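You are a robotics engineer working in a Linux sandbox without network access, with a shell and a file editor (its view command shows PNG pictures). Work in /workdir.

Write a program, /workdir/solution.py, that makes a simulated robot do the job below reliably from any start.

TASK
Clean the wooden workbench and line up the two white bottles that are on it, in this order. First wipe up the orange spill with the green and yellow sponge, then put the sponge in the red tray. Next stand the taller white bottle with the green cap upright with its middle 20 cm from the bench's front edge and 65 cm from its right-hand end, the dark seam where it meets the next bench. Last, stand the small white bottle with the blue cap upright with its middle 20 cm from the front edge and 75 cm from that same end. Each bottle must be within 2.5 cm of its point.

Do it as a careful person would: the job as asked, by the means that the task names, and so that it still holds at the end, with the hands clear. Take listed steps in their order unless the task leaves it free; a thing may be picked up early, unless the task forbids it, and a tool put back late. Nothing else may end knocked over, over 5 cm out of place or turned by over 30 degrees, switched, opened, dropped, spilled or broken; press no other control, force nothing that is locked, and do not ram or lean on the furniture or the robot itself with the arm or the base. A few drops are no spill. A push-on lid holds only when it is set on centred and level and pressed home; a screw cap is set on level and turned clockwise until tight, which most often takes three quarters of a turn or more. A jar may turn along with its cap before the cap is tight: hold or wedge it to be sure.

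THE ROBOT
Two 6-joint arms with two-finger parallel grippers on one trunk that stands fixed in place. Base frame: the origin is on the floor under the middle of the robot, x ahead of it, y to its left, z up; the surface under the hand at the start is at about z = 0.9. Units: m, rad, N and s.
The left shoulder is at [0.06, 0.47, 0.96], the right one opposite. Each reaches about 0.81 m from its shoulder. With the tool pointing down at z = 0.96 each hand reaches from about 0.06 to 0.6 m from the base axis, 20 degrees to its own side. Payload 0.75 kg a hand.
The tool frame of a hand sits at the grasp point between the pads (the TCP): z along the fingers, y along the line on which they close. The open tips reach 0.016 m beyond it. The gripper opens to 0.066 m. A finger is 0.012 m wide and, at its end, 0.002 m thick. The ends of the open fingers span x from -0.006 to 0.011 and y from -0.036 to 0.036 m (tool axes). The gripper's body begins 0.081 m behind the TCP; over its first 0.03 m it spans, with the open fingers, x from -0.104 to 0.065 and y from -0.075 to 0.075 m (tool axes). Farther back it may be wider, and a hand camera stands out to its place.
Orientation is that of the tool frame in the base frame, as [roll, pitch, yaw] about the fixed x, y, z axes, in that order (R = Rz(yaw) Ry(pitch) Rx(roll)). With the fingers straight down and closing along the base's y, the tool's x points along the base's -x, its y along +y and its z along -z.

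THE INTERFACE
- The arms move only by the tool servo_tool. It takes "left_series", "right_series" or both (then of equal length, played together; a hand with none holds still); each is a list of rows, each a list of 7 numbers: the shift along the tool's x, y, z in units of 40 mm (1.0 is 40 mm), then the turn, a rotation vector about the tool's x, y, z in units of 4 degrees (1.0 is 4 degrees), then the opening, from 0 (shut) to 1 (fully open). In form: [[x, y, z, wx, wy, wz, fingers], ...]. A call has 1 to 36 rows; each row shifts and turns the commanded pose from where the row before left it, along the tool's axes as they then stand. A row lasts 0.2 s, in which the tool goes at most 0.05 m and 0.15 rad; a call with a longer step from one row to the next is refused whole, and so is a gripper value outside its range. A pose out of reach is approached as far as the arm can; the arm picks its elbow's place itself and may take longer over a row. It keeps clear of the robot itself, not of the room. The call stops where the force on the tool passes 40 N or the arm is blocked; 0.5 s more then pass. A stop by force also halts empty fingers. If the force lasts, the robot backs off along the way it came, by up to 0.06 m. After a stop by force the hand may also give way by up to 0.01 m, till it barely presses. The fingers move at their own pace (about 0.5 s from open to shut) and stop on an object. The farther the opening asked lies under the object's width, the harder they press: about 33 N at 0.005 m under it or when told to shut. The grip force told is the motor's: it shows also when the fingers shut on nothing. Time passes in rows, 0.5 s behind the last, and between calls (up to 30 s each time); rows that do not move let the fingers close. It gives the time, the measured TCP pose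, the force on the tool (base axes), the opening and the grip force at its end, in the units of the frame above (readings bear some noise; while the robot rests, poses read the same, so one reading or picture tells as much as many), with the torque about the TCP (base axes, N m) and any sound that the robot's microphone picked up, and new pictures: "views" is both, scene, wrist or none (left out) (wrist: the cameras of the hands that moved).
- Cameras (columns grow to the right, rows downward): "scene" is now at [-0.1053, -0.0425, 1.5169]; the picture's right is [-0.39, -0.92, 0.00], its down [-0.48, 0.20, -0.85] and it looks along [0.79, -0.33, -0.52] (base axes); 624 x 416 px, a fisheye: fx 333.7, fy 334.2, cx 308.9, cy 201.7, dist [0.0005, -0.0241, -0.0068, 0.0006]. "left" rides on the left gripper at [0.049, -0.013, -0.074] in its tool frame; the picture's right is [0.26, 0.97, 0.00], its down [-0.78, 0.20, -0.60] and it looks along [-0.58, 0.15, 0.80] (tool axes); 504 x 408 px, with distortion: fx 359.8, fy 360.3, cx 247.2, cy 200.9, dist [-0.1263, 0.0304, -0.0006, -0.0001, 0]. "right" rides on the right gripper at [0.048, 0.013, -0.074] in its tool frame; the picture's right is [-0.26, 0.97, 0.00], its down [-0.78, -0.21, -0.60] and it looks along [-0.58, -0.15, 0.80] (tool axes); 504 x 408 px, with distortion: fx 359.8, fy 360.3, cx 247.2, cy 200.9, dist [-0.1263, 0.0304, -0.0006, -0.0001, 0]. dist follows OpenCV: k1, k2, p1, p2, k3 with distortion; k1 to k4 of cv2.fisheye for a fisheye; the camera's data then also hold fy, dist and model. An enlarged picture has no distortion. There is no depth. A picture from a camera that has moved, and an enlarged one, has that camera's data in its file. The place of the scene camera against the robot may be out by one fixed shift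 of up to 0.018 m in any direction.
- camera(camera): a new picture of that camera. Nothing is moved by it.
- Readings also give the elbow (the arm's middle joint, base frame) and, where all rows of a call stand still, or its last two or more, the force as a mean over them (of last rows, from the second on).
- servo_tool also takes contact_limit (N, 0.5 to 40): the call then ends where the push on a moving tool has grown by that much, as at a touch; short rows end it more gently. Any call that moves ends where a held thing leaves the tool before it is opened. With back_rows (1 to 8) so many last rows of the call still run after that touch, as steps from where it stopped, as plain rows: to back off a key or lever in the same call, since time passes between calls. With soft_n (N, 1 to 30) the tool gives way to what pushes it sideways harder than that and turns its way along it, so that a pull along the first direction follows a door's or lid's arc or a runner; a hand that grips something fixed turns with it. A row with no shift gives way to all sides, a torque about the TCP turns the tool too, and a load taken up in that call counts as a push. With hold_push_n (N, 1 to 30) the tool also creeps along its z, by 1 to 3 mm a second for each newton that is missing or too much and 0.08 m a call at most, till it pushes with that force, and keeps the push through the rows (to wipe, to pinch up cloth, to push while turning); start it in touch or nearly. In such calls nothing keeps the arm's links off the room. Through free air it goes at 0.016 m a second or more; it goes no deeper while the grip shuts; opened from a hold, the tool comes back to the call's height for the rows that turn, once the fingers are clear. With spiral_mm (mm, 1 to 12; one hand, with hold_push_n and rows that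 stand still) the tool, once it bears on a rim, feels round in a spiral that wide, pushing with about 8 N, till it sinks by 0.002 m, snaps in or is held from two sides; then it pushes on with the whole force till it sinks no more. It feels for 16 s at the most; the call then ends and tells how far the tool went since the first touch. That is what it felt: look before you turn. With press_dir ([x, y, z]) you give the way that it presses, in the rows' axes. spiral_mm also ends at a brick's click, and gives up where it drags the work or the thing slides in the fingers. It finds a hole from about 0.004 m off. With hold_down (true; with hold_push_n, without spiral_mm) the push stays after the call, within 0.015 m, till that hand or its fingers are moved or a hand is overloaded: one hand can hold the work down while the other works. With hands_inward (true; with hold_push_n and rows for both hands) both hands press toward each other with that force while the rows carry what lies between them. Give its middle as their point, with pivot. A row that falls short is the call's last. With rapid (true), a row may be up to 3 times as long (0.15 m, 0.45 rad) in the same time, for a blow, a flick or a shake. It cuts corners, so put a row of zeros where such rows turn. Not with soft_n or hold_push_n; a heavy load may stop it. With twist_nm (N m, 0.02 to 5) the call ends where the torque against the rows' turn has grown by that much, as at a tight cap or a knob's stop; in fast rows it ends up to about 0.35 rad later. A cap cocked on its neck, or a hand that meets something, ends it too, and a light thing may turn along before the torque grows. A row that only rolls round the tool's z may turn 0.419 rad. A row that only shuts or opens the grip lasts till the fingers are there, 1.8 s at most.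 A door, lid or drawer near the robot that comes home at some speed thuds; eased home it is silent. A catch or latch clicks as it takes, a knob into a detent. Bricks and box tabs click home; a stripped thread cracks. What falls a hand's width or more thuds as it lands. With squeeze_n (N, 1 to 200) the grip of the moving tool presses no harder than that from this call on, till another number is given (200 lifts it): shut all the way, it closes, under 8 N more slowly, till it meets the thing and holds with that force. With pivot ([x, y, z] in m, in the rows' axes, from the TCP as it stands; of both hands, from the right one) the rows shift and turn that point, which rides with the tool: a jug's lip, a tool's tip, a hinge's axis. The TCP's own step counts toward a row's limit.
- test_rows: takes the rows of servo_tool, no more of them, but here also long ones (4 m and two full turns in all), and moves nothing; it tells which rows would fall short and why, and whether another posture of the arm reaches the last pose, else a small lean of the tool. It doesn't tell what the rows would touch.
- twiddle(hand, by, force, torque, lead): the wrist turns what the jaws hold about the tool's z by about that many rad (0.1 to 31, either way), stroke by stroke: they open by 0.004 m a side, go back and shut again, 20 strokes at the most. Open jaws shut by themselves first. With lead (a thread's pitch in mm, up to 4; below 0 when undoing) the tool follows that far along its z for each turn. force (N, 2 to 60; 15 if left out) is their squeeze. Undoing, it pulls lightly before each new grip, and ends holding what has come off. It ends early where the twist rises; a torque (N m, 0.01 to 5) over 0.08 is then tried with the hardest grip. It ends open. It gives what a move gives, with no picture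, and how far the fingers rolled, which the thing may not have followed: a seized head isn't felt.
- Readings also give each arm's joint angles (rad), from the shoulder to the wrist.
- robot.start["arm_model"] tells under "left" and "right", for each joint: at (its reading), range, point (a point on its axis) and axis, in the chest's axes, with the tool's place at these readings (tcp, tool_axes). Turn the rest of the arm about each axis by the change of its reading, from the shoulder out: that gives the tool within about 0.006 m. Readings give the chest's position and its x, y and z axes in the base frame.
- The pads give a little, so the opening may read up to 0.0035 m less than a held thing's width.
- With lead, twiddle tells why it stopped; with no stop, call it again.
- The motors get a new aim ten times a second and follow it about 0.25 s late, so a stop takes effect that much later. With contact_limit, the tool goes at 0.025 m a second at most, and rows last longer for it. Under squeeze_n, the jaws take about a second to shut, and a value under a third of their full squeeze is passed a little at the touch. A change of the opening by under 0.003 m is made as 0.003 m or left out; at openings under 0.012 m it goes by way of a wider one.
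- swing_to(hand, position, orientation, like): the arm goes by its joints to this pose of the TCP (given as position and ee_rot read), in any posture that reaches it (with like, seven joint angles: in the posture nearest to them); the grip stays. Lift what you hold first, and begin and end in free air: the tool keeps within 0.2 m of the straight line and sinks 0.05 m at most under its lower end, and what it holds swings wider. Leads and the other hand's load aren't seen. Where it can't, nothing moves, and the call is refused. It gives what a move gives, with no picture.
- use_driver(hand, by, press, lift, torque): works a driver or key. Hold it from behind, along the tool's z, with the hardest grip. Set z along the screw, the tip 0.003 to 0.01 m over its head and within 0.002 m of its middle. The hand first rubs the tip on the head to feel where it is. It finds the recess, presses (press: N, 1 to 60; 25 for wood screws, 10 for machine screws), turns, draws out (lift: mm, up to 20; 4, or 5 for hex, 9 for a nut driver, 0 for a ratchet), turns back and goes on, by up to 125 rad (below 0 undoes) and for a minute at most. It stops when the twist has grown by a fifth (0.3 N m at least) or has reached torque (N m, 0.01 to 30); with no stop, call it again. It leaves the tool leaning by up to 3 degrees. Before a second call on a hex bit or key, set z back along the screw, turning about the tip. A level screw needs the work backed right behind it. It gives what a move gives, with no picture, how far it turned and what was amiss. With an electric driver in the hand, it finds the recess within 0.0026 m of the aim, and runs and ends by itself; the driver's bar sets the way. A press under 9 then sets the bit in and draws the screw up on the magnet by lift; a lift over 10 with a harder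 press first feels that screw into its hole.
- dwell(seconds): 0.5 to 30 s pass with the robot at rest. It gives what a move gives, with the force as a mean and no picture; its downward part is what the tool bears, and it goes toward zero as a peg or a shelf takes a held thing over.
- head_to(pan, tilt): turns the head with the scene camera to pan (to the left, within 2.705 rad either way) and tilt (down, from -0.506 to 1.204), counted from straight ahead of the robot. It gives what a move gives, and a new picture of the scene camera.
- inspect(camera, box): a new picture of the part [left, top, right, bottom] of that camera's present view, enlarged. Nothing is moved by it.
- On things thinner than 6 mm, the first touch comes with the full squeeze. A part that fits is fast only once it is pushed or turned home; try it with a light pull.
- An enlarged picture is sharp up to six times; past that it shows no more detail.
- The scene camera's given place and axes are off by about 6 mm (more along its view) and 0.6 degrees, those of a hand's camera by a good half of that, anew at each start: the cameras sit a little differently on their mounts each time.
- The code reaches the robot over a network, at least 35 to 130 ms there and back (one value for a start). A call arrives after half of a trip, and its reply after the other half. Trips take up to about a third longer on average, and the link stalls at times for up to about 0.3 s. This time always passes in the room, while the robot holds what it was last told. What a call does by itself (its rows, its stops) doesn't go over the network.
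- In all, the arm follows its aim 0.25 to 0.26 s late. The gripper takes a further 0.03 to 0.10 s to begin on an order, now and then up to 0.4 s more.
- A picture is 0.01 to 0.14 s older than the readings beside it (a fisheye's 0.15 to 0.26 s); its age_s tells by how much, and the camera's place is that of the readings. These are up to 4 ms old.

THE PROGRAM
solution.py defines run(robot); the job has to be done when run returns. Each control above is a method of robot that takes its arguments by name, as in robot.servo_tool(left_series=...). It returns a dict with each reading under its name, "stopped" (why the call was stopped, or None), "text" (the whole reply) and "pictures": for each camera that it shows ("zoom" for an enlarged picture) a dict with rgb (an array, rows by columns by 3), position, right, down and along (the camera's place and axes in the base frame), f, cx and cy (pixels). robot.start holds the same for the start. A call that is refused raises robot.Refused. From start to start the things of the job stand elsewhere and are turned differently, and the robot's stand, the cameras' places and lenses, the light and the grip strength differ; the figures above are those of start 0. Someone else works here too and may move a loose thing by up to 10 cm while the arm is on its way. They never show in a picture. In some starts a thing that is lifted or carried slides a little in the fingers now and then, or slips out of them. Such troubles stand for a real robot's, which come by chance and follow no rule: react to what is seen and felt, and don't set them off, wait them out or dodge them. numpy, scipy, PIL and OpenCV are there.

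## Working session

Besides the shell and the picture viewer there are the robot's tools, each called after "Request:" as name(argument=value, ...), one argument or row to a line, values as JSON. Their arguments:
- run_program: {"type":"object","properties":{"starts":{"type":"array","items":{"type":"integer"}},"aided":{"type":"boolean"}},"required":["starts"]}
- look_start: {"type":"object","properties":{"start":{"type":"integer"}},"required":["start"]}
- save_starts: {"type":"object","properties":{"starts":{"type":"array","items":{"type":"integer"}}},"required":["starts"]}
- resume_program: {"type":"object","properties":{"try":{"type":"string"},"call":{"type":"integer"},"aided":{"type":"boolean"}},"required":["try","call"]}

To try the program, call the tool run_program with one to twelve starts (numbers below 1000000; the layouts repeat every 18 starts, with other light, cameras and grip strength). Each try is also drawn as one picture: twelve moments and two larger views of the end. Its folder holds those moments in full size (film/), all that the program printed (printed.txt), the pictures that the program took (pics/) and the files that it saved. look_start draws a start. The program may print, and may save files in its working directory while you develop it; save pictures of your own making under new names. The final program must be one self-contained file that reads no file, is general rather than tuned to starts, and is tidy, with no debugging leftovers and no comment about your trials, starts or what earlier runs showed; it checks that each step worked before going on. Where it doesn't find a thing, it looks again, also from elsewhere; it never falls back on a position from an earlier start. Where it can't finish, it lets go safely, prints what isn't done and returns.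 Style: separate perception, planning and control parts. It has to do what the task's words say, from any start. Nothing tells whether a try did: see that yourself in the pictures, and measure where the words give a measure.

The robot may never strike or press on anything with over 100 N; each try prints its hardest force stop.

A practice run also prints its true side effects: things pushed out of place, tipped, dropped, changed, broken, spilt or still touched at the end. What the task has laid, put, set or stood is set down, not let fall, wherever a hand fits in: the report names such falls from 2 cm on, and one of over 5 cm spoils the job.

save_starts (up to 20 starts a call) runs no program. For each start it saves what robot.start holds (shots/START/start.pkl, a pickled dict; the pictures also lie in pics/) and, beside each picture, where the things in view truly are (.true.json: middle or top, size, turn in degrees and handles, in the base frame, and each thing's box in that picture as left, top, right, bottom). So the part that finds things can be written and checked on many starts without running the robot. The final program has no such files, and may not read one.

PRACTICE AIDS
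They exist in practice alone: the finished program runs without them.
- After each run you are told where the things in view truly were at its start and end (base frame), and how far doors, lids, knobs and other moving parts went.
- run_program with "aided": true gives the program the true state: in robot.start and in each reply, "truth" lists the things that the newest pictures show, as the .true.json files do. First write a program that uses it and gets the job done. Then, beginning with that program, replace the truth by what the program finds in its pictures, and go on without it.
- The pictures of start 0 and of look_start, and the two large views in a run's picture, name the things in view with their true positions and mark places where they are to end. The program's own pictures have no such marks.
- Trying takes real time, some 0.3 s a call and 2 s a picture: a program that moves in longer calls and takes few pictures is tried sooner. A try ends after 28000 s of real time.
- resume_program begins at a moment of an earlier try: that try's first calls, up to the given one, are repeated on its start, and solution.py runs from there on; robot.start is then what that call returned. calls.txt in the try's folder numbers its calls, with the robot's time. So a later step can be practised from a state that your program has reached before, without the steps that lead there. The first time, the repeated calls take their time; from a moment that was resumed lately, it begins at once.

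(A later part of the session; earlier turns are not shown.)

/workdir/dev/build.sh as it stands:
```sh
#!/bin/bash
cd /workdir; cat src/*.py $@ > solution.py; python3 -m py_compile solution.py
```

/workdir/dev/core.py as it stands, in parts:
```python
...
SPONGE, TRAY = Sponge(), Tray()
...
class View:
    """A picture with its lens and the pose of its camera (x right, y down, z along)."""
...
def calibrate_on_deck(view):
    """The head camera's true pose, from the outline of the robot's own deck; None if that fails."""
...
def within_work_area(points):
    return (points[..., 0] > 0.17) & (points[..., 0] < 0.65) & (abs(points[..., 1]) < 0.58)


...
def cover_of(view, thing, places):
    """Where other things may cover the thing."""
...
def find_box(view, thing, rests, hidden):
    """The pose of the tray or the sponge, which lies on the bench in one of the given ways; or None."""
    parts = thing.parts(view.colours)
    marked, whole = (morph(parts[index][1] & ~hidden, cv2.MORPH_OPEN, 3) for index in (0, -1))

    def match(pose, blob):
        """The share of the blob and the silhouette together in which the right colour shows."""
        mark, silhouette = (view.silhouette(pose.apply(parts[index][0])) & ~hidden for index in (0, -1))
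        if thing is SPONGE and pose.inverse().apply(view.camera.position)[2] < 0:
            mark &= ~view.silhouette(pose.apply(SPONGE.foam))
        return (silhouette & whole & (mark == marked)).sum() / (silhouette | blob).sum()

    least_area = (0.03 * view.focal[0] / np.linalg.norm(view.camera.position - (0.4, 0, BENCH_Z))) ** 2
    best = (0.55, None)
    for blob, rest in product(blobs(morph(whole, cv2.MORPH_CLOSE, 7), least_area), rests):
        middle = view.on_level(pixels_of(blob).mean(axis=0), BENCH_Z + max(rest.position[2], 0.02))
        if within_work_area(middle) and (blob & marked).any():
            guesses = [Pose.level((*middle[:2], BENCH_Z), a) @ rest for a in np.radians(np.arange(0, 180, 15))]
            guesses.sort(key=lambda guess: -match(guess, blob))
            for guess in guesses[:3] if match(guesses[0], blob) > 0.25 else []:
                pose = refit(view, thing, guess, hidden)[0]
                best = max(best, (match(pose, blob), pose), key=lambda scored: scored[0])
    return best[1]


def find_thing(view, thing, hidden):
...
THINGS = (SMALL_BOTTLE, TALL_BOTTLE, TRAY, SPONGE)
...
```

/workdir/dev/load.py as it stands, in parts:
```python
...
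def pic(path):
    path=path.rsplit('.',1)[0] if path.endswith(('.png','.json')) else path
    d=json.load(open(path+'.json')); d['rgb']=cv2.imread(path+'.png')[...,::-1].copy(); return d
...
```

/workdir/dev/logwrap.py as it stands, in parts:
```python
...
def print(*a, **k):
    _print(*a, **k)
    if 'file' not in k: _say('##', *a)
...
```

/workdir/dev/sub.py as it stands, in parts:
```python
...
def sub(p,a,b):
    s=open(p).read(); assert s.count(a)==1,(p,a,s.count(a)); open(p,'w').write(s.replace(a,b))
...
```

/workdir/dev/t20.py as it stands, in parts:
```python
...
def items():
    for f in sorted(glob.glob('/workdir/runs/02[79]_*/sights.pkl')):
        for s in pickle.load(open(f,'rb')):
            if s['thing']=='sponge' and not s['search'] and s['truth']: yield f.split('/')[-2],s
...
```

```bash
cd /workdir; cat src/d_control.py
```

```text
# ======================================================================================
# Control: the head and the arms
# ======================================================================================

SHIFT_UNIT, TURN_UNIT = 0.04, np.radians(4)
ROW_LENGTH, ROW_TURN = 0.048, 0.145
STEPS_PER_CALL, STEPS_PER_LEG = 16, 4


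def turn_per_row(step):
    return min(4 * step + 0.02, 0.14)


class Head:
    """Takes pictures with the scene camera, whose pose is calibrated on the robot's deck."""

    def __init__(self, robot):
        self.robot = robot
        self.wide = None
        self.mount = IDENTITY

    def aim(self, pan, tilt):
        """Turns the head; returns whether the camera could be calibrated there."""
        self.wide = View(self.robot.head_to(pan=pan, tilt=tilt)["pictures"]["scene"])
        given = self.wide.camera
        true = calibrate_on_deck(self.wide)
        if true:
            self.mount = given.inverse() @ true
        self.wide.camera = given @ self.mount
        return true is not None

    def zoom(self, points):
        """An enlarged view that takes in the points."""
        pixels = self.wide.project(points)
        low = np.clip(pixels.min(axis=0), 0, self.wide.size - 61)
        high = np.clip(pixels.max(axis=0), low + 60, self.wide.size - 1)
        reply = self.robot.inspect(camera="scene", box=[int(value) for value in (*low, *high)])
        return View(reply["pictures"]["zoom"], self.wide.camera)


class Arm:
    """Moves one hand. Its poses are the motors' readings, corrected by what its camera has seen."""

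    def __init__(self, robot, side):
        self.robot, self.side = robot, side
        self.shape = ArmShape(robot.start, side)
        self.reading = robot.start
        self.opening = 1.0
        self.lead = np.zeros(3)  # How far the orders are ahead of the three inner joints, within their slack.
        self.correction = IDENTITY
        self.camera_mount = None
        self.load = None
        self.astride = None  # The pose of the sponge while it lies between the open fingers.

    def _read(self, name):
        return self.reading[f"{self.side}_{name}"]

    @property
    def motor_pose(self):
        return Pose(np.array(self._read("position"), float),
                    Rotation.from_euler("xyz", self._read("ee_rot")).as_matrix())

    @property
    def pose(self):
        return self.motor_pose @ self.correction

    @property
    def gap(self):
        return self._read("finger_gap")

    @property
    def is_gripping(self):
        return self.gap > 0.012 and self._read("grip_force") > 2

    def _servo(self, rows, **options):
        """Plays rows; returns why they were stopped, or None."""
        series = [[float(value) for value in row] for row in rows]
        self.reading = self.robot.servo_tool(**{f"{self.side}_series": series}, **options)
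        return self.reading["stopped"]

    def _play(self, poses, **options):
        """Goes through poses of the motors in one call; returns why it was stopped, or None.

        A joint that reverses stands still till its order has crossed the slack, so that is added to the order.
        """
        poses = [self.motor_pose] + poses
        angles, orders = self.shape.joint_angles(poses), []
        for pose, change in zip(poses, np.diff(angles, axis=0, prepend=angles[:1])):
            slack = self.shape.slack(pose)
            self.lead = np.clip(self.lead + 8 * change, -slack, slack)
            orders.append(self.shape.turned(pose, self.lead))
        orders[1:] = orders[0].steps_through(orders[1:], ROW_LENGTH, ROW_TURN)
        changes = [before.inverse() @ after for before, after in zip(orders, orders[1:])]
        stopped = self._servo([[*change.position / SHIFT_UNIT, *IDENTITY.rotation_to(change) / TURN_UNIT, self.opening]
                               for change in changes], **options)
        # A stop takes the orders back to where the joints are.
        self.lead = np.zeros(3) if stopped else self.lead + angles[-1] - self.shape.joint_angles([self.motor_pose])[0]
        return stopped

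    def _check_load(self):
        """Tightens the grip and makes sure that the load is still in it."""
        if self.load:
            self.set_fingers(self.opening * FULL_GAP)
            if not self.is_gripping:
                name, self.load = self.load.thing.name, None
                raise Setback(f"the {name} slipped out of the hand")

    def follow(self, waypoints, step=0.03, **options):
        """Goes through the waypoints once."""
        ahead, hitches = [waypoint @ self.correction.inverse() for waypoint in waypoints], 0
        while ahead:
            poses = self.motor_pose.steps_through(ahead, step, turn_per_row(step))
            leg, ahead = poses[:STEPS_PER_CALL], poses[STEPS_PER_CALL:]
            stopped = self._play(leg, **options)
            if stopped or not self.is_gripping:
                self._check_load()
            if stopped:
                # A soft load that gives in the grip, or the joints' friction, can stop a call in free air.
                hitches, step = hitches + (1 if "held thing" in stopped else 2), 0.7 * step
                if hitches > 4:
                    raise Setback(f"the {self.side} hand was {stopped}")
                ahead = poses[np.argmin([self.motor_pose.distance_to(pose) for pose in leg]):]

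    def move(self, waypoints, step=0.03, tolerance=0.008):
        """Goes through the waypoints in short legs, each of which makes up for what the soft joints fell short."""
        poses, end = self.pose.steps_through(waypoints, step, turn_per_row(step)), waypoints[-1]
        for first in range(0, len(poses), STEPS_PER_LEG):
            self.follow(poses[first:first + STEPS_PER_LEG], step)
        for _ in range(3):
            if not self.pose.is_near(end, tolerance, 0.05):
                self.follow([end], step)
        if self.pose.distance_to(end) > 0.02:
            raise Setback(f"the {self.side} hand did not get where it should")

    def rise(self, height):
        """Goes straight up. A hand that has been pressing down first has to take its push back."""
        top = self.pose.position[2] + height
        for _ in range(6):
            missing = top - self.pose.position[2]
            if missing < 0.006:
                return
            self.follow([self.pose.shifted(missing * UP)], 0.01)

    def lower(self, end, overrun):
        """Goes down a little at a time till the load's support holds the hand up, or by the overrun past the end.

        The joints are soft, so the hand's staying behind its orders shows a touch better than its force does.
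        """
        self.follow([end.shifted(0.008 * UP)], 0.008)
        stalls = 0
        for _ in range(10):
            before = self.pose.position[2] - end.position[2]
            self.follow([end.shifted((before - 0.006) * UP)], 0.003)
            height = self.pose.position[2] - end.position[2]
            stalls = stalls + 1 if before - height < 0.0025 else 0
            if height < -overrun or stalls >= (2 if height < 0.003 else 3):
                return

    def rub(self, strokes, force):
        self.follow(strokes, 0.015, hold_push_n=force, press_dir=list(-UP @ self.motor_pose.axes))

    def set_fingers(self, gap):
        self.opening = gap / FULL_GAP
        for _ in range(4):
            if not self._servo([[0] * 6 + [self.opening]] * 2):
                return

    def centred(self, pose):
        """The pose of a thing after the fingers have pushed it to midway between them."""
        return pose.shifted(-self.pose.inverse().apply(pose.position)[1] * self.pose.axes[:, 1])

    def grip(self, thing, pose, gap):
        self.set_fingers(gap)
        if not self.is_gripping:
            raise Setback(f"the fingers missed the {thing.name}")
        self.load, self.astride = Load(thing, self.pose.inverse() @ self.centred(pose)), None

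    def let_go(self):
        self.load = None
        if self.opening < 1:
            self.set_fingers(FULL_GAP)

    def view(self):
        """A picture from the hand's camera, placed by its calibrated mount."""
        view = View(self.robot.camera(camera=self.side)["pictures"][self.side])
        view.camera = self.motor_pose.inverse() @ view.camera
        if self.camera_mount is None and self.gap > FULL_GAP - 0.002:
            self.camera_mount = calibrate_on_fingers(view, self.gap)
        view.camera = self.pose @ (self.camera_mount or view.camera)
        return view

    def sight(self, thing, expected):
        return sight_from_hand(self.view(), thing, expected, self.pose, self.gap)

    def align_with(self, thing, pose, most_shift):
        """Corrects the hand's pose by where its camera sees a thing whose pose is known."""
        seen = self.sight(thing, pose)
        hand = seen and pose @ seen.inverse() @ self.pose
        if not hand or not hand.is_near(self.pose, most_shift, 0.25):
            raise Setback(f"the hand's camera does not see the {thing.name} where it was")
        self.correction = self.motor_pose.inverse() @ hand
```

```bash
cd /workdir; cat src/e_job.py; cat dev/ev.py dev/logwrap.py dev/trouble2.py dev/trouble1.py dev/sub.py
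```

```text
# ======================================================================================
# The job: keeping track of the things, handling them, and the steps in their order
# ======================================================================================

FROM_FRONT = 0.20
FROM_SEAM = {TALL_BOTTLE: 0.65, SMALL_BOTTLE: 0.75}
NEAR_ENOUGH = 0.013
SPONGE_SQUEEZE, WIPING_FORCE = 0.43, 3
ROCKING_HEIGHTS = (0.012, 0.012, -0.004, 0.012, -0.004, 0.012)
MOST_ROUNDS = 24

HEAD_AIMS = ((-0.1, 1.14), (-0.25, 1.2), (0.05, 1.2), (-0.1, 1.0))
WORK_AREA = [(0.2, 0, BENCH_Z), (0.66, 0, BENCH_Z), (0.4, -0.46, BENCH_Z), (0.4, 0.4, BENCH_Z)]
SEAM_AREA = list(product((0.2, 0.55), (-0.9, -0.55), (BENCH_Z,)))
THINGS = (SMALL_BOTTLE, TALL_BOTTLE, TRAY, SPONGE)
NO_POINTS = np.zeros((0, 3))


def surroundings(point, reach=0.12):
    return point * (1, 1, 0) + list(product((-reach, reach), (-reach, reach), (BENCH_Z, BENCH_Z + 0.1)))


def lies_like(seen, lying):
    """Whether the sponge has been seen, and no higher than it would lie."""
    return seen and seen.apply(SPONGE.skin)[:, 2].max() < lying.apply(SPONGE.skin)[:, 2].max() + 0.013


class Lookout:
    """Keeps track of where everything is."""

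    def __init__(self, head, arms):
        self.head, self.arms = head, arms
        self.scene = None
        self.seen_by_head = ()

    def _find_bench(self):
        for pan, tilt in HEAD_AIMS:
            if self.head.aim(pan, tilt):
                front = find_bench_front(self.head.wide)
                corner = front and find_bench_corner(self.head.zoom(SEAM_AREA), front)
                if corner:
                    return corner
        raise Setback("the bench's front edge and seam were not found")

    def _hidden(self, view, thing, places):
        """Where the arms or other things may cover a thing."""
        balls = np.vstack([arm.shape.balls([arm.pose])[0] for arm in self.arms])
        return arm_mask(view, balls) | cover_of(view, thing, places)

    def _locate(self, view, places):
        """Adds the missing things that the head's view shows, each measured in a close look."""
        for thing in THINGS * 2:
            pose = None if thing in places else find_thing(view, thing, self._hidden(view, thing, places))
            if pose:
                close = self.head.zoom(surroundings(pose.position))
                places[thing] = refit(close, thing, pose, self._hidden(close, thing, places))[0]

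    def _close_views(self):
        for y in (0, 0.33, -0.33):
            yield self.head.zoom(surroundings(np.array([0.42, y, BENCH_Z]), 0.21))

    def _hand_views(self):
        """Views from the sides, each with the mask of the fingers in it. The hands must be parked."""
        for arm in self.arms:
            for vantage in arm.shape.vantages:
                arm.follow([vantage])
                view = arm.view()
                fingers = finger_mask(view, arm.pose, arm.gap)
                arm.follow([arm.shape.park])
                yield view, fingers

    def survey(self):
        """Finds everything anew, with the hands parked."""
        corner = self.scene.corner if self.scene else self._find_bench()
        overview, places = self.head.zoom(WORK_AREA), {}
        for view in chain([overview], self._close_views()):
            self._locate(view, places)
            if len(places) == len(THINGS):
                break
        self.seen_by_head = tuple(places)
        for view, fingers in self._hand_views() if len(places) < len(THINGS) else ():
            found = {thing: find_thing(view, thing, fingers) for thing in THINGS if thing not in places}
            places.update({thing: pose for thing, pose in found.items() if pose})
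            if len(places) == len(THINGS):
                break
        else:
            missing = [thing.name for thing in THINGS if thing not in places]
            if missing:
                raise Setback("not found: " + ", ".join(missing))
        self.scene = Scene(corner, places, *find_clutter(overview, corner, places))

    def notice_moves(self):
        """Follows up the things that have been moved since they were last seen; returns whether there are any."""
        view, before = self.head.zoom(WORK_AREA), self.scene.places
        held = {arm.load.thing: arm.pose @ arm.load.hold for arm in self.arms if arm.load}
        watched = [thing for thing in self.seen_by_head
                   if thing not in held and (thing is TRAY or not self.scene.in_tray(before[thing].position))]
        bare = {thing: bare_share(view, thing, before[thing]) for thing in watched}
        places = {thing: pose for thing, pose in {**before, **held}.items() if bare.get(thing, 0) < 0.08}
        self._locate(view, places)
        moved = {}
        for thing in watched:
            if thing not in places and bare[thing] > 0.3:
                raise Setback(f"the {thing.name} is no longer where it was")
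            if thing in places and displacement(thing, before[thing], places[thing]) > 0.012:
                moved[thing] = places[thing]
        self.scene = replace(self.scene, places={**before, **moved})
        return bool(moved)

    def sight_bottle_held_by(self, arm):
        """The pose in which the head sees a held bottle, or None."""
        bottle, expected = arm.load.thing, arm.pose @ arm.load.hold
        view = self.head.zoom(surroundings(expected.position))
        return sight_held_bottle(view, bottle, expected, self._hidden(view, bottle, self.scene.places))

    def find_spill(self):
        """Points all over the spill, with the hands parked."""
        overview = self.head.zoom(WORK_AREA)
        for view in chain([overview], self._close_views(), (view for view, _ in self._hand_views())):
            patches = find_orange(view, self.scene.corner, 5e-4)
            if patches:
                return patches[0]
        raise Setback("the spill was not found")

    def find_residue(self, spill):
        """The points of the bench, on and round the spill, that are orange now."""
        patches = find_orange(self.head.zoom(surroundings(spill.mean(axis=0))), self.scene.corner, 2e-5)
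        near = cKDTree(spill)
        return np.vstack([NO_POINTS] + [patch for patch in patches if near.query(patch)[0].min() < 0.015])


class Handler:
    """Takes, carries and sets down things."""

    def __init__(self, robot):
        self.arms = {side: Arm(robot, side) for side in ("left", "right")}
        self.lookout = Lookout(Head(robot), list(self.arms.values()))
        self.failed_picks = []
        self.margin = MARGIN

    def planner(self, thing=None, scene=None):
        shapes = [arm.shape for arm in self.arms.values()]
        return Planner(scene or self.lookout.scene, shapes, thing, self.failed_picks, self.margin)

    def park(self, arm):
        """Draws the empty hand back and up, and takes it out of the head's view of the bench."""
        if arm.pose.position[2] < BENCH_Z + 0.17:
            arm.follow([backed(arm.pose, STANDOFF)], 0.015)
            arm.follow([arm.pose.shifted((BENCH_Z + 0.22 - arm.pose.position[2]) * UP)])
        arm.correction = IDENTITY
        if arm.pose.distance_to(arm.shape.park) > 0.03:
            way = self.lookout.scene and self.planner().route(arm.shape, arm.pose, arm.shape.park)
            arm.follow(way or [arm.shape.park])

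    def clear_hands(self, shunned):
        """Sets down what is still held, away from the shunned points, and parks the hands."""
        for arm in self.arms.values():
            if arm.load:
                self.get_rid_of_load(arm, shunned)
            if arm.astride:
                self.leave_sponge(arm)
            arm.let_go()
            self.park(arm)

    def get_rid_of_load(self, arm, shunned):
        load = arm.load
        planner = self.planner(load.thing)
        plans = (planner.carry(arm.shape, arm.pose, load, rests) for rests in planner.ways_to_rest(shunned))
        try:
            hand, way = next(filter(None, plans))
            arm.move(way, 0.02)
        except (StopIteration, Setback):
            lowest = (arm.pose @ load.hold).apply(load.thing.skin)[:, 2].min()
            hand = arm.pose.shifted((BENCH_Z - lowest) * UP)
        if arm.load:
            self.set_down(arm, hand)

    def reach_for(self, pick):
        """Brings the open fingers round a thing; returns the arm that does it."""
        arm, thing = self.arms[pick.shape.side], pick.load.thing
        pose = self.lookout.scene.places[thing]
        self.failed_picks.append(pick)
        way = self.planner().route(pick.shape, arm.pose, backed(pick.hand, STANDOFF))
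        if way is None:
            raise Setback(f"there is no free way to the {thing.name}")
        arm.move(way)
        if self.lookout.notice_moves():
            raise Setback("something has been moved")
        arm.align_with(thing, pose, most_shift=0.035)
        arm.move([backed(pick.hand, 0.05)], 0.015, tolerance=0.004)
        arm.align_with(thing, pose, most_shift=0.012)
        if thing is SPONGE and not SPONGE.is_on_edge(pose):
            self.straddle(arm, pick)
        else:
            arm.follow([pick.hand], 0.01)
        return arm

    def straddle(self, arm, pick):
        lying = self.lookout.scene.places[SPONGE]
        above, beside, *nudges = self.planner(SPONGE).straddle(pick)
        arm.move([above], 0.01, tolerance=0.003)
        arm.move([beside], 0.005, tolerance=0.003)
        arm.astride = lying
        for nudge in nudges:
            arm.follow([nudge], 0.004)
        arm.astride = arm.centred(lying)
        arm.move([arm.pose.shifted((pick.hand.position[2] - arm.pose.position[2]) * UP)], 0.005, tolerance=0.005)
        # After many refusals the picture is doubted, and the grip itself has to tell.
        if len(self.failed_picks) < 5 and not lies_between_fingers(arm.view(), arm.astride, arm.pose, arm.gap):
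            raise Setback("the sponge does not lie flat between the fingers")

    def take(self, pick):
        """Grips and lifts a thing; returns the arm that holds it."""
        arm, thing = self.reach_for(pick), pick.load.thing
        pose = self.lookout.scene.places[thing]
        arm.grip(thing, pose, SPONGE_SQUEEZE * SPONGE.extent(pose)[1] if thing is SPONGE else 0)
        arm.rise(LIFT)
        self.failed_picks.remove(pick)
        return arm

    def bring(self, arm, rests):
        """Carries the load to above one of the rests that the scene offers; returns the hand's pose to set it down."""
        for _ in range(3):
            plan = self.planner(arm.load.thing).carry(arm.shape, arm.pose, arm.load, rests(self.lookout.scene))
            if plan is None:
                break
            hand, way = plan
            arm.move(way, 0.02)
            if not self.lookout.notice_moves():
                return hand
        raise Setback(f"there is no free way for the {arm.load.thing.name}")

    def set_down(self, arm, hand):
        rest = hand @ arm.load.hold
        if arm.load.thing is SPONGE:
            # The fingertips reach nearly as low as the sponge, so they are kept off the support.
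            arm.astride = rest
            arm.lower(hand.shifted(0.007 * UP), overrun=0)
            self.leave_sponge(arm)
            return
        seen = self.lookout.sight_bottle_held_by(arm)
        if seen and not seen.is_near(arm.pose @ arm.load.hold, 0.01, 0.07):
            arm.load = replace(arm.load, hold=arm.pose.inverse() @ seen)
            hand = arm.load.hand_at(rest)
            arm.move([hand.shifted(0.01 * UP)], 0.01, tolerance=0.005)
        arm.lower(hand, overrun=0.025)
        arm.let_go()

    def leave_sponge(self, arm):
        """Opens and raises the hand. The sponge is so broad that it may hang on at a fingertip, so the hand
        rocks just above it till its camera sees the sponge stay behind.
        """
        arm.let_go()
        planner, hand, lying = self.planner(SPONGE), arm.pose, arm.astride
        for height in ROCKING_HEIGHTS:
            upright = over_sponge(hand, lying, height)
            arm.follow([upright], 0.02)
            arm.move(planner.rocking(arm.shape, upright) + [over_sponge(hand, lying, 0.026)], 0.012, tolerance=0.005)
            if lies_like(arm.sight(SPONGE, lying), lying):
                break
        arm.astride = None

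    def plan(self, thing, choose, shunned):
        """What choose(planner) finds, if need be after making room, or else with less room than is liked."""
        for margin in (MARGIN, TIGHT_MARGIN):
            self.margin = margin
            choice = choose(self.planner(thing))
            if not choice and self.make_room(thing, lambda scene: choose(self.planner(thing, scene)), shunned):
                choice = choose(self.planner(thing))
            if choice:
                return choice
        raise Setback(f"no hand can bring the {thing.name} to its place")

    def make_room(self, thing, helps, shunned):
        """Puts a bottle that is in the way, or the thing itself, where that helps; returns whether it did."""
        in_the_way = [bottle for bottle in BOTTLES if bottle is not thing and helps(self.lookout.scene.without(bottle))]
        for mover in in_the_way + [thing]:
            aside = self.planner(mover).put_aside(shunned, helps)
            if aside:
                pick, rests = aside
                arm = self.take(pick)
                self.set_down(arm, self.bring(arm, lambda scene: rests))
                self.park(arm)
                self.lookout.survey()
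                return True
        return False

    def relocate(self, thing, rests, shunned):
        arm = self.take(self.plan(thing, lambda planner: planner.transfer(rests(planner.scene)), shunned))
        self.set_down(arm, self.bring(arm, rests))

    def lay_sponge_flat(self, shunned):
        pick, push = self.plan(SPONGE, Planner.toppling, shunned)
        self.reach_for(pick).move([pick.hand.shifted(push)], 0.008)

    def rub_over(self, arm, points):
        planner = self.planner(SPONGE)
        plan = planner.strokes(arm.shape, arm.load, points)
        way = plan and planner.route(arm.shape, arm.pose, plan[1][0].shifted(LIFT * UP), arm.load)
        if not way:
            raise Setback("there is no free way to the spill")
        strokes = plan[1]
        arm.move(way, 0.02)
        if self.lookout.notice_moves():
            raise Setback("something has been moved")
        arm.follow(strokes[:1], 0.008)
        arm.rub(strokes[1:], WIPING_FORCE)
        arm.rise(LIFT)


class Job:
    """Looks, does the first step that is not done, and looks again, till all are done."""

    def __init__(self, robot):
        self.setbacks = (Setback, robot.Refused)
        self.handler = Handler(robot)
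        self.lookout = self.handler.lookout
        self.spill = self.residue = None
        self.has_rubbed = False
        self.stood = ()

    def goal_of(self, bottle):
        return self.lookout.scene.corner.apply((FROM_FRONT, FROM_SEAM[bottle], 0))

    @property
    def kept_free(self):
        """The points where nothing is to be put aside."""
        if self.spill is None:
            return NO_POINTS
        return np.vstack([self.spill] + [self.goal_of(bottle) for bottle in BOTTLES])

    def look(self):
        self.handler.clear_hands(self.kept_free)
        self.lookout.survey()
        if self.spill is None:
            self.spill = self.residue = self.lookout.find_spill()
        elif self.has_rubbed and not self.stood:
            self.residue = self.lookout.find_residue(self.spill)

    def wipe(self):
        """Wipes till no orange is left, looking each time with the sponge over the tray, and leaves it there."""
        handler = self.handler
        pick = handler.plan(SPONGE, lambda planner: planner.wiping_pick(self.residue), self.kept_free)
        arm = handler.take(pick)
        for _ in range(3):
            handler.rub_over(arm, self.residue)
            self.has_rubbed = True
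            hand = handler.bring(arm, Scene.rests_in_tray)
            self.residue = self.lookout.find_residue(self.spill)
            if not len(self.residue):
                handler.set_down(arm, hand)
                return
        raise Setback("some of the spill is left")

    def stow_sponge(self):
        self.handler.relocate(SPONGE, Scene.rests_in_tray, self.kept_free)

    def stand(self, bottle):
        self.stood = BOTTLES[:BOTTLES.index(bottle) + 1]
        self.handler.relocate(bottle, lambda scene: standing_on(self.goal_of(bottle)), self.kept_free)

    def is_wiped(self):
        return self.has_rubbed and not len(self.residue)

    def is_stowed(self):
        scene = self.lookout.scene
        pose = scene.places[SPONGE]
        return self.has_rubbed and not SPONGE.is_on_edge(pose) and scene.in_tray(pose.apply(SPONGE.skin), slack=0.01)

    def is_stood(self, bottle):
        """Whether the bottle has been stood in its turn and is on its point."""
        if bottle not in self.stood:
            return False
        pose = self.lookout.scene.places[bottle]
        return stands(pose) and np.linalg.norm(pose.position - self.goal_of(bottle)) < NEAR_ENOUGH

    def open_steps(self):
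        """The steps that are not done, in their order, as (words, action)."""
        steps = [("wiping up the spill", self.wipe, self.is_wiped()),
                 ("putting the sponge in the red tray", self.stow_sponge, self.is_stowed())]
        steps += [(f"standing the {bottle.name} on its point", partial(self.stand, bottle), self.is_stood(bottle))
                  for bottle in BOTTLES]
        return [(words, action) for words, action, done in steps if not done]

    def do(self):
        for rounds_left in reversed(range(MOST_ROUNDS)):
            try:
                self.look()
                steps = self.open_steps()
                if not steps:
                    print("The job is done.")
                    return
                # The last rounds only clear the hands and look.
                if rounds_left < 2:
                    continue
                if SPONGE.is_on_edge(self.lookout.scene.places[SPONGE]):
                    self.handler.lay_sponge_flat(self.kept_free)
                else:
                    _, action = steps[0]
                    action()
            except self.setbacks as setback:
                print(f"Setback: {setback}.")
        print("Not done: " + "; ".join(words for words, _ in self.open_steps()) + ".")


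def run(robot):
    Job(robot).do()
import sys,re,glob,ast,numpy as np
# lists noteworthy events of the logs of a run
for d in sorted(sum((glob.glob(f'/workdir/runs/{a}*') for a in sys.argv[1:]),[]),key=lambda d:(d.split('/')[-1][:3],int(d.split('start')[-1]))):
    print('==',d.split('/')[-1]); last={}; released=False
    for line in open(d+'/log.txt'):
        line=line.rstrip().replace(', ',',')
        if line.startswith(('##','    held')): print('  ',line); continue
        if 'sight' in line and line.startswith('  '):
            if 'NONE' in line: print('  ',line.strip())
            else:
                sh=np.array(ast.literal_eval(re.search(r'shift (\[.*?\])',line).group(1))); tu=np.array(ast.literal_eval(re.search(r'turn (\[.*?\])',line).group(1)))
                first='corr [0.0,0.0,0.0]' in line
                if np.linalg.norm(sh)>(20 if first else 6) or np.linalg.norm(tu)>(9 if first else 5): print('  ',line.strip()[:110])
            continue
        parts=line.split(' | '); head=parts[0]; notes=[]
        if 'STOP' in head and 'held thing' not in head: notes.append(head[head.index('STOP'):][:90])
        if 'SOUND' in head: notes.append(head[head.index('SOUND'):])
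        m=re.search(r'F(\[.*?\])',head)
        if m and np.linalg.norm(ast.literal_eval(m.group(1)))>37: notes.append('F'+m.group(1))
        g=re.search(r'g([\d.]+)/([\d.]+)',head); holding=g and float(g.group(2))>2
        for p in parts[1:]:
            name=p[:5]; c=np.array(ast.literal_eval(re.search(r'(\[.*?\])',p).group(1))); x=float(p.split()[-1]) if p.split()[-1]!='None' else 0
            mv=np.linalg.norm(c-last[name]) if name in last else np.nan; last[name]=c
            if name=='red t' and not mv<0.003: notes.append(p)
            if name in('tall ','small') and (x>4 or (not holding and not mv<0.004)): notes.append(p)
            if name=='spong' and (x-c[2]>0.0235 or (not holding and not mv<0.006 and 'straddle' not in head)): notes.append(p)
        if notes: print('  ',' '.join(head.split()[:4]),'|',' | '.join(notes))


# ---- development log ----
import time as _time, pickle as _pickle
_run = run
_log = open('log.txt', 'w')
_NAMES = {'tall bottle': 'tyre sealant bottle', 'small bottle': 'thread lock bottle', 'sponge': 'sponge', 'red tray': 'red tray'}
def _say(*a):
    _print(*a, file=_log); _log.flush()
def _mm(v): return np.round(np.asarray(v) * 1000, 1).tolist()
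def _deg(v): return np.round(np.degrees(v), 1).tolist()
class _Proxy:
    def __init__(s, r): s.r = r; s.start = r.start; s.Refused = r.Refused; s.n = 0; s.truth = {}
    def __getattr__(s, name):
        def call(**k):
            import sys
            out = getattr(s.r, name)(**k); s.n += 1
            f = sys._getframe(1); chain = []
            while f and len(chain) < 9:
                if not f.f_code.co_name.startswith(('_', '<')): chain.append(f.f_code.co_name)
                if f.f_code.co_name in ('do', 'run'): break
                f = f.f_back
            line = f"{s.n} {name[:3]} {'<'.join([c for c in chain if c != 'follow'][:2])}"
            old = dict(s.truth)
            for t in out.get('truth', []): s.truth[t['name']] = t
            if name == 'servo_tool':
                side = 'left' if 'left_series' in k else 'right'
                line += f" {side[0]}{len(k[side + '_series'])} t{out['time_s']:.0f} p{np.round(out[side + '_position'], 3).tolist()} F{out[side + '_force']} g{out[side + '_finger_gap']:.3f}/{out[side + '_grip_force']}"
                if out['stopped']: line += ' STOP ' + str(out['stopped'])
                if 'sound' in out: line += ' SOUND ' + str(out['sound'])
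            for n, tn in _NAMES.items():
                t = s.truth.get(tn)
                if t and tn in old and (t['centre'] != old[tn]['centre'] or t.get('tilt') != old[tn].get('tilt') or t.get('top_z') != old[tn].get('top_z')):
                    line += f" | {n[:5]} {t['centre']} {t.get('tilt', t.get('top_z'))}"
            _say(line)
            return out
        return call
_sight = Arm.sight
def _sight_logged(self, thing, expected):
    seen = _sight(self, thing, expected)
    if seen is None: _say('    sight', thing.name, 'NONE')
    else:
        a = self.pose.axes
        _say('    sight', thing.name, 'tool-axes shift', _mm((seen.position - expected.position) @ a), 'turn', _deg(expected.rotation_to(seen) @ a), 'in-tool', _mm(self.pose.inverse().apply(seen.position)), 'corr', _mm(self.correction.position), _deg(IDENTITY.rotation_to(self.correction)))
    return seen
Arm.sight = _sight_logged
_sights = []
_sfh = sight_from_hand
def sight_from_hand(view, thing, expected, hand, gap, search=True):
    t = lambda p: (p.position, p.axes)
    _sights.append(dict(n=_proxy[0].n, pic=dict(rgb=view.rgb, position=view.camera.position, right=view.camera.axes[:, 0], down=view.camera.axes[:, 1], along=view.camera.axes[:, 2], f=view.focal[0], fy=view.focal[1], cx=view.centre[0], cy=view.centre[1], model=view.lens, dist=view.distortion), thing=thing.name, expected=t(expected), hand=t(hand), gap=gap, search=search, truth=_proxy[0].truth.get(_NAMES[thing.name])))
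    return _sfh(view, thing, expected, hand, gap, search)
_shb = sight_held_bottle
def sight_held_bottle(view, bottle, expected, hidden):
    t = lambda p: (p.position, p.axes)
    tr = _proxy[0].truth.get(_NAMES[bottle.name])
    _sights.append(dict(n=_proxy[0].n, pic=dict(rgb=view.rgb, position=view.camera.position, right=view.camera.axes[:, 0], down=view.camera.axes[:, 1], along=view.camera.axes[:, 2], f=view.focal[0], fy=view.focal[1], cx=view.centre[0], cy=view.centre[1], model=view.lens, dist=view.distortion), thing='held ' + bottle.name, expected=t(expected), hidden=hidden, truth=tr, search=True))
    seen = _shb(view, bottle, expected, hidden); mid = bottle.height / 2 * UP
    _say('    held', bottle.name, 'NONE' if seen is None else f'shift {_mm(seen.apply(mid) - expected.apply(mid))} lean {_deg(seen.axes[:2, 2])} err {tr and _mm(seen.apply(mid) - tr["centre"])} true tilt {tr and tr["tilt"]}')
    return seen
_proxy = []
_print = print
def print(*a, **k):
    _print(*a, **k)
    if 'file' not in k: _say('##', *a)
_survey = Lookout.survey
def _survey_logged(self):
    _survey(self)
    c = self.scene.corner
    _say('    survey', {k.name[:5]: (np.round(p.position[:2], 3).tolist(), int(np.degrees(p.lean))) for k, p in self.scene.places.items()}, 'corner', np.round(c.position[:2], 4).tolist())
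Lookout.survey = _survey_logged
MOST_ROUNDS = min(MOST_ROUNDS, 14)
def run(robot):
    _proxy.append(_Proxy(robot))
    try: _run(_proxy[0])
    finally:
        _log.close(); _pickle.dump(_sights, open('sights.pkl', 'wb'))

# ---- injected trouble: the sponge is dropped once on its way, and the job ends once it is stowed ----
MOST_ROUNDS = 12
Job.is_stood = lambda self, bottle: True
_move = Arm.move
_state = dict(done=False, which=None, count=0)
def _move_trouble(self, waypoints, step=0.03, tolerance=0.008):
    import sys
    caller = sys._getframe(1).f_code.co_name
    if self.load and self.load.thing is SPONGE and not _state['done'] and caller in ('bring', 'rub_over'):
        rng = np.random.default_rng(int(abs(self.pose.position).sum() * 1e4))
        if caller == 'bring':
            _state['done'] = True
            poses = self.pose.steps_through(waypoints, 0.01, 0.1)
            back = rng.integers(2, 16)
            poses = poses[:max(len(poses) - back, 3)]
            _move(self, poses[2::3] + poses[-1:], 0.03)
            print('TROUBLE sponge dropped at', np.round(self.pose.position, 3), back)
            self.let_go()
            self.follow([leant(self.pose, 0.3), leant(self.pose, -0.3), self.pose], 0.03)
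            raise Setback('injected')
    return _move(self, waypoints, step, tolerance)
Arm.move = _move_trouble

# ---- injected trouble: each bottle is toppled once on its way ----
MOST_ROUNDS = 18
_bring = Handler.bring
_done = set()
def _bring_trouble(self, arm, rests):
    thing = arm.load.thing
    if thing in BOTTLES and thing not in _done:
        _done.add(thing)
        rng = np.random.default_rng(int(abs(arm.pose.position).sum() * 1e4))
        hand, way = self.planner(thing).carry(arm.shape, arm.pose, arm.load, rests(self.lookout.scene))
        poses = arm.pose.steps_through(way, 0.01, 0.1)
        poses = poses[:rng.integers(1, len(poses) + 1)]
        arm.move(poses[2::3] + poses[-1:], 0.03)
        foot = (arm.pose @ arm.load.hold).position
        for _ in range(30):
            axis = level_direction(rng.uniform(-np.pi, np.pi))
            tilted = Pose.motion(0.56 * axis, -0.003 * UP, foot) @ arm.pose
            if self.planner(thing).merit(arm.shape, [tilted], arm.load)[0] > 0.1: break
        print('TROUBLE', thing.name, 'falls toward', int(np.degrees(heading_of(np.cross(axis, UP)))))
        arm.follow([tilted], 0.02)
        arm.let_go()
        raise Setback('injected')
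    return _bring(self, arm, rests)
Handler.bring = _bring_trouble
A,B,C,D,E=['/workdir/src/'+n for n in ('a_geometry.py','b_perception.py','c_planning.py','d_control.py','e_job.py')]
def sub(p,a,b):
    s=open(p).read(); assert s.count(a)==1,(p,a,s.count(a)); open(p,'w').write(s.replace(a,b))
def between(p,a,b,new):
    s=open(p).read(); assert s.count(a)==1,(p,a,s.count(a)); i=s.index(a); j=s.index(b,i+1); open(p,'w').write(s[:i]+new+s[j:])
```

```bash
cd /workdir; ls runs | tail -20; cat dev/load.py; cat dev/t11.py; cat runs/034*63/printed.txt | tail -20; ls runs/034*63/pics | tail -30
```

```text
032_start46
032_start47
032_start48
032_start49
032_start50
032_start51
032_start52
032_start54
033_start55
033_start56
033_start57
033_start58
033_start59
033_start60
034_start61
034_start62
034_start63
034_start64
034_start65
034_start66
import glob,sys,pickle,json,time
sys.path.insert(0,'/workdir/dev')
src=''.join(open(f).read() for f in sorted(glob.glob('/workdir/src/*.py')))
open('/workdir/dev/core.py','w').write(src)
from core import *
import core
np.set_printoptions(precision=4,suppress=True,linewidth=170)
def draw(v,im,solid,col=(0,0,255),s=1):
    for p in v.project(v.outline(solid)[0]):
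        if np.abs(p).max()<3000: cv2.circle(im,(int((p[0]+.5)*s),int((p[1]+.5)*s)),0,col,-1)
def truthd(T): return {t['name']:t for t in T}
def pic(path):
    path=path.rsplit('.',1)[0] if path.endswith(('.png','.json')) else path
    d=json.load(open(path+'.json')); d['rgb']=cv2.imread(path+'.png')[...,::-1].copy(); return d
NAMES={'tall bottle':'tyre sealant bottle','small bottle':'thread lock bottle','sponge':'sponge','red tray':'red tray'}
from load import *
import re,ast
from multiprocessing import Pool
def one(d):
    L=open(d+'/log.txt').read().split('\n'); Z=sorted(glob.glob(d+'/pics/*_zoom.png'))
    w=View(pic(sorted(glob.glob(d+'/pics/*_scene.png'))[1])); cam=calibrate_on_deck(w)
    k=-1; group=[]; out=[]; first=True; ts=[]
    for l in L:
        if ' ins ' in l:
            k+=1
            if 'zoom<survey' in l: group.append(k)
            else: group=[]
        elif 'survey {' in l:
            want=ast.literal_eval(re.search(r'\{.*\}',l).group(0))
            v=View(pic(Z[group[1 if first else 0]]),cam); first=False; group=[]; places={}
            t=time.time()
            for th in THINGS:
                p=find_thing(v,th,cover_of(v,th,places))
                if p: places[th]=p
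                w_=want[th.name[:5]]
                if p is None: out.append(f'{th.name} none')
                elif np.linalg.norm(p.position[:2]-w_[0])>0.005 or abs(np.degrees(p.lean)-w_[1])>5: out.append(f'{th.name} {p.position} {np.degrees(p.lean):.0f} vs {w_}')
            ts.append(time.time()-t)
    return d.split('/')[-1],len(ts),round(max(ts),1),out
if __name__=='__main__':
    D=sorted(sum((glob.glob(f'/workdir/runs/{a}_*') for a in sys.argv[1:]),[]))
    with Pool(4) as p:
        for r in p.imap(one,D): print(*r[:3],r[3][:3])
TROUBLE sponge dropped at [ 0.513 -0.275  1.027] 12
Setback: injected.
Setback: not found: sponge.
Setback: not found: sponge.
Setback: not found: sponge.
Setback: not found: sponge.
Setback: not found: sponge.
Setback: not found: sponge.
Setback: not found: sponge.
Setback: not found: sponge.
Setback: not found: sponge.
Setback: not found: sponge.
Setback: not found: sponge.
Not done: wiping up the spill; putting the sponge in the red tray.
266_left.json
266_left.png
269_left.json
269_left.png
273_right.json
273_right.png
276_right.json
276_right.png
278_zoom.json
278_zoom.png
279_zoom.json
279_zoom.png
280_zoom.json
280_zoom.png
281_zoom.json
281_zoom.png
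282_zoom.json
282_zoom.png
283_zoom.json
283_zoom.png
284_zoom.json
284_zoom.png
286_left.json
286_left.png
290_left.json
290_left.png
293_right.json
293_right.png
296_right.json
296_right.png
```

```bash
cd /workdir/dev; cat > t26.py <<'EOF'
from load import *
d='/workdir/runs/034_start63'
w=View(pic(sorted(glob.glob(d+'/pics/*_scene.png'))[1])); cam=calibrate_on_deck(w)
ims=[]
for n in (278,282,283,284):
    v=View(pic(f'{d}/pics/{n}_zoom'),cam); places={}
    for th in THINGS:
        p=find_thing(v,th,cover_of(v,th,places))
        if p: places[th]=p
    print(n,{k.name:p.position for k,p in places.items()})
    h=cover_of(v,SPONGE,places)
    im=v.rgb.copy(); 
    parts=SPONGE.parts(v.colours)
    m=np.zeros_like(im); m[...,1]=parts[0][1]*255; m[...,0]=parts[1][1]*255; m[...,2]=h*255
    ims.append(cv2.resize(np.vstack([im,m]),(480,700)))
cv2.imwrite('/tmp/a.png',np.hstack(ims)[...,::-1])
EOF
python3 t26.py
```

```text
278 {'small bottle': array([0.4334, 0.196 , 0.9   ]), 'tall bottle': array([0.4929, 0.1694, 0.9   ]), 'red tray': array([ 0.5298, -0.3457,  0.9   ])}
282 {'small bottle': array([0.433 , 0.1959, 0.9   ]), 'tall bottle': array([0.492 , 0.1689, 0.9   ])}
283 {'small bottle': array([0.4327, 0.1958, 0.9   ]), 'tall bottle': array([0.4924, 0.169 , 0.9   ])}
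284 {'red tray': array([ 0.5296, -0.3456,  0.9   ])}
```

View /tmp/a.png

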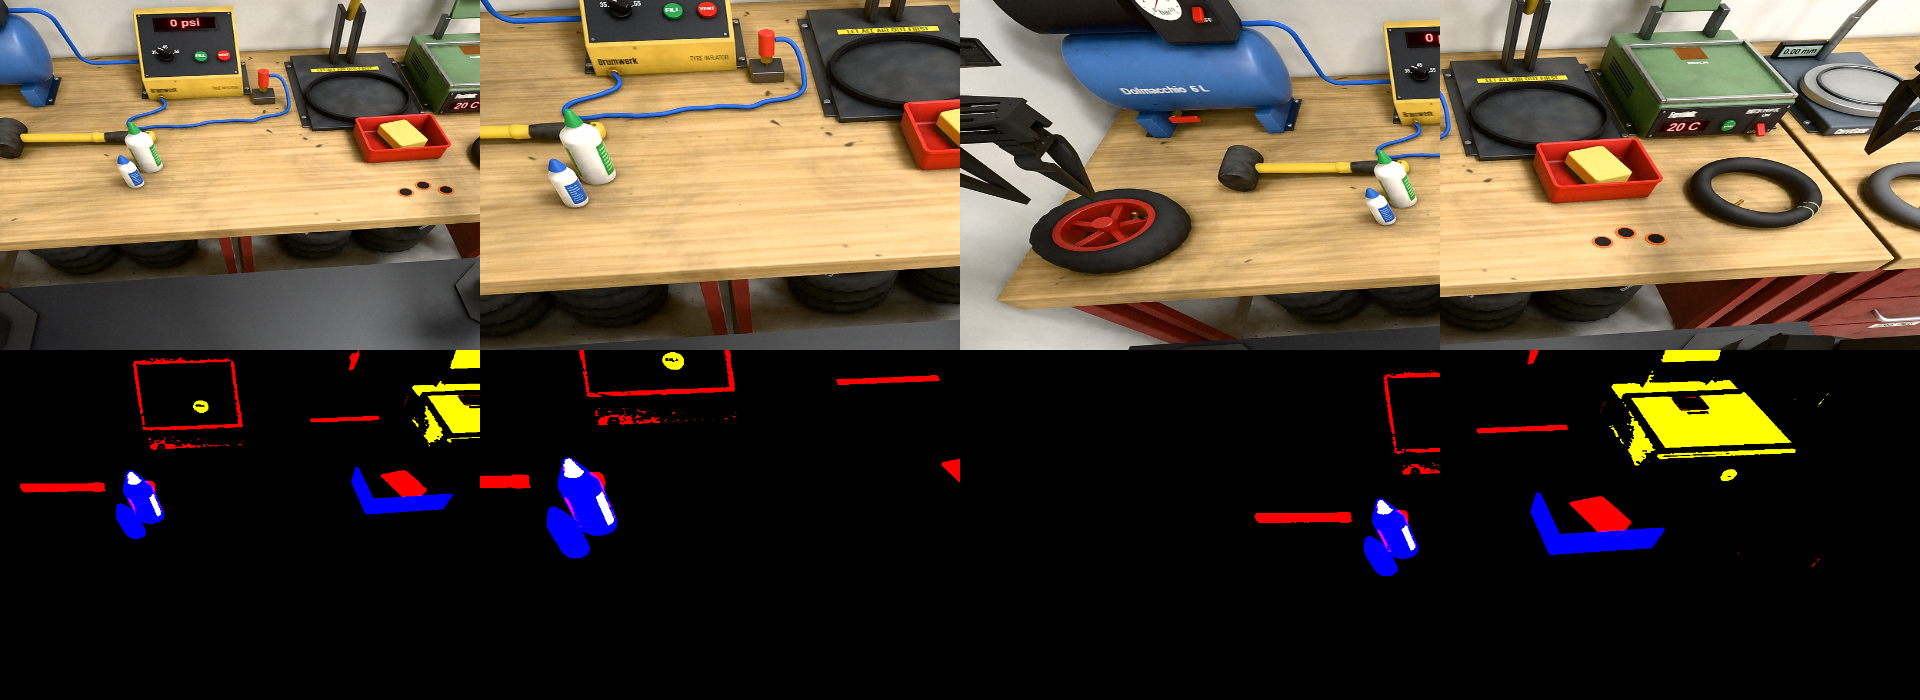

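```bash
cd /workdir/dev; python3 - <<'EOF'
from sub import *
sub(B,"        if within_work_area(middle) and (blob & marked).any():\n","        if within_work_area(middle):\n")
EOF
python3 t26.py; time python3 t11.py 031 032
```

```text
278 {'small bottle': array([0.4334, 0.196 , 0.9   ]), 'tall bottle': array([0.4929, 0.1694, 0.9   ]), 'red tray': array([ 0.5298, -0.3457,  0.9   ]), 'sponge': array([ 0.5421, -0.3553,  0.916 ])}
282 {'small bottle': array([0.433 , 0.1959, 0.9   ]), 'tall bottle': array([0.492 , 0.1689, 0.9   ])}
283 {'small bottle': array([0.4327, 0.1958, 0.9   ]), 'tall bottle': array([0.4924, 0.169 , 0.9   ])}
284 {'red tray': array([ 0.5296, -0.3456,  0.9   ]), 'sponge': array([ 0.5408, -0.3544,  0.916 ])}
031_start17 4 2.6 []
031_start39 5 3.2 []
031_start42 4 3.3 []
031_start43 5 2.5 []
031_start44 4 2.5 []
031_start45 4 2.9 []
032_start46 4 2.8 []
032_start47 4 2.5 []
032_start48 4 2.6 []
032_start49 4 2.6 []
032_start50 4 3.0 []
032_start51 4 2.6 []
032_start52 4 2.2 []
032_start54 4 1.9 []
real	0m37.725s
user	1m13.571s
sys	0m0.271s
```

```bash
cd /workdir; awk 'length>120{print FILENAME":"FNR": "length": "$0}' src/*.py; python3 -m pyflakes solution.py 2>&1 | head; dev/build.sh; python3 - <<'EOF'
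import re,ast
s=open('/workdir/solution.py').read(); t=ast.parse(s)
names=set()
for n in ast.walk(t):
    if isinstance(n,(ast.FunctionDef,ast.ClassDef)): names.add(n.name)
    if isinstance(n,ast.Name) and isinstance(n.ctx,ast.Store): names.add(n.id)
    if isinstance(n,ast.Attribute) and isinstance(n.ctx,ast.Store): names.add(n.attr)
    if isinstance(n,ast.arg): names.add(n.arg)
for n in sorted(names):
    if len(re.findall(r'\b'+n+r'\b',s))<2: print('unused',n)
EOF
```

```text
src/b_perception.py:391: 121:     """The pose of a bottle, or None. One that stands also looks much like one that lies, but not the other way round."""
src/c_planning.py:91: 122:         self.upper, self.fore, self.hand = np.linalg.norm([elbow - shoulder, wrist - elbow, model["tcp"] - wrist], axis=1)
src/c_planning.py:237: 124:             merit[reached] = np.min([merit[reached], (clearance - self.margin) / ample, within.min(axis=0) / 0.015], axis=0)
python3.13: No module named pyflakes
unused __matmul__
unused run
```

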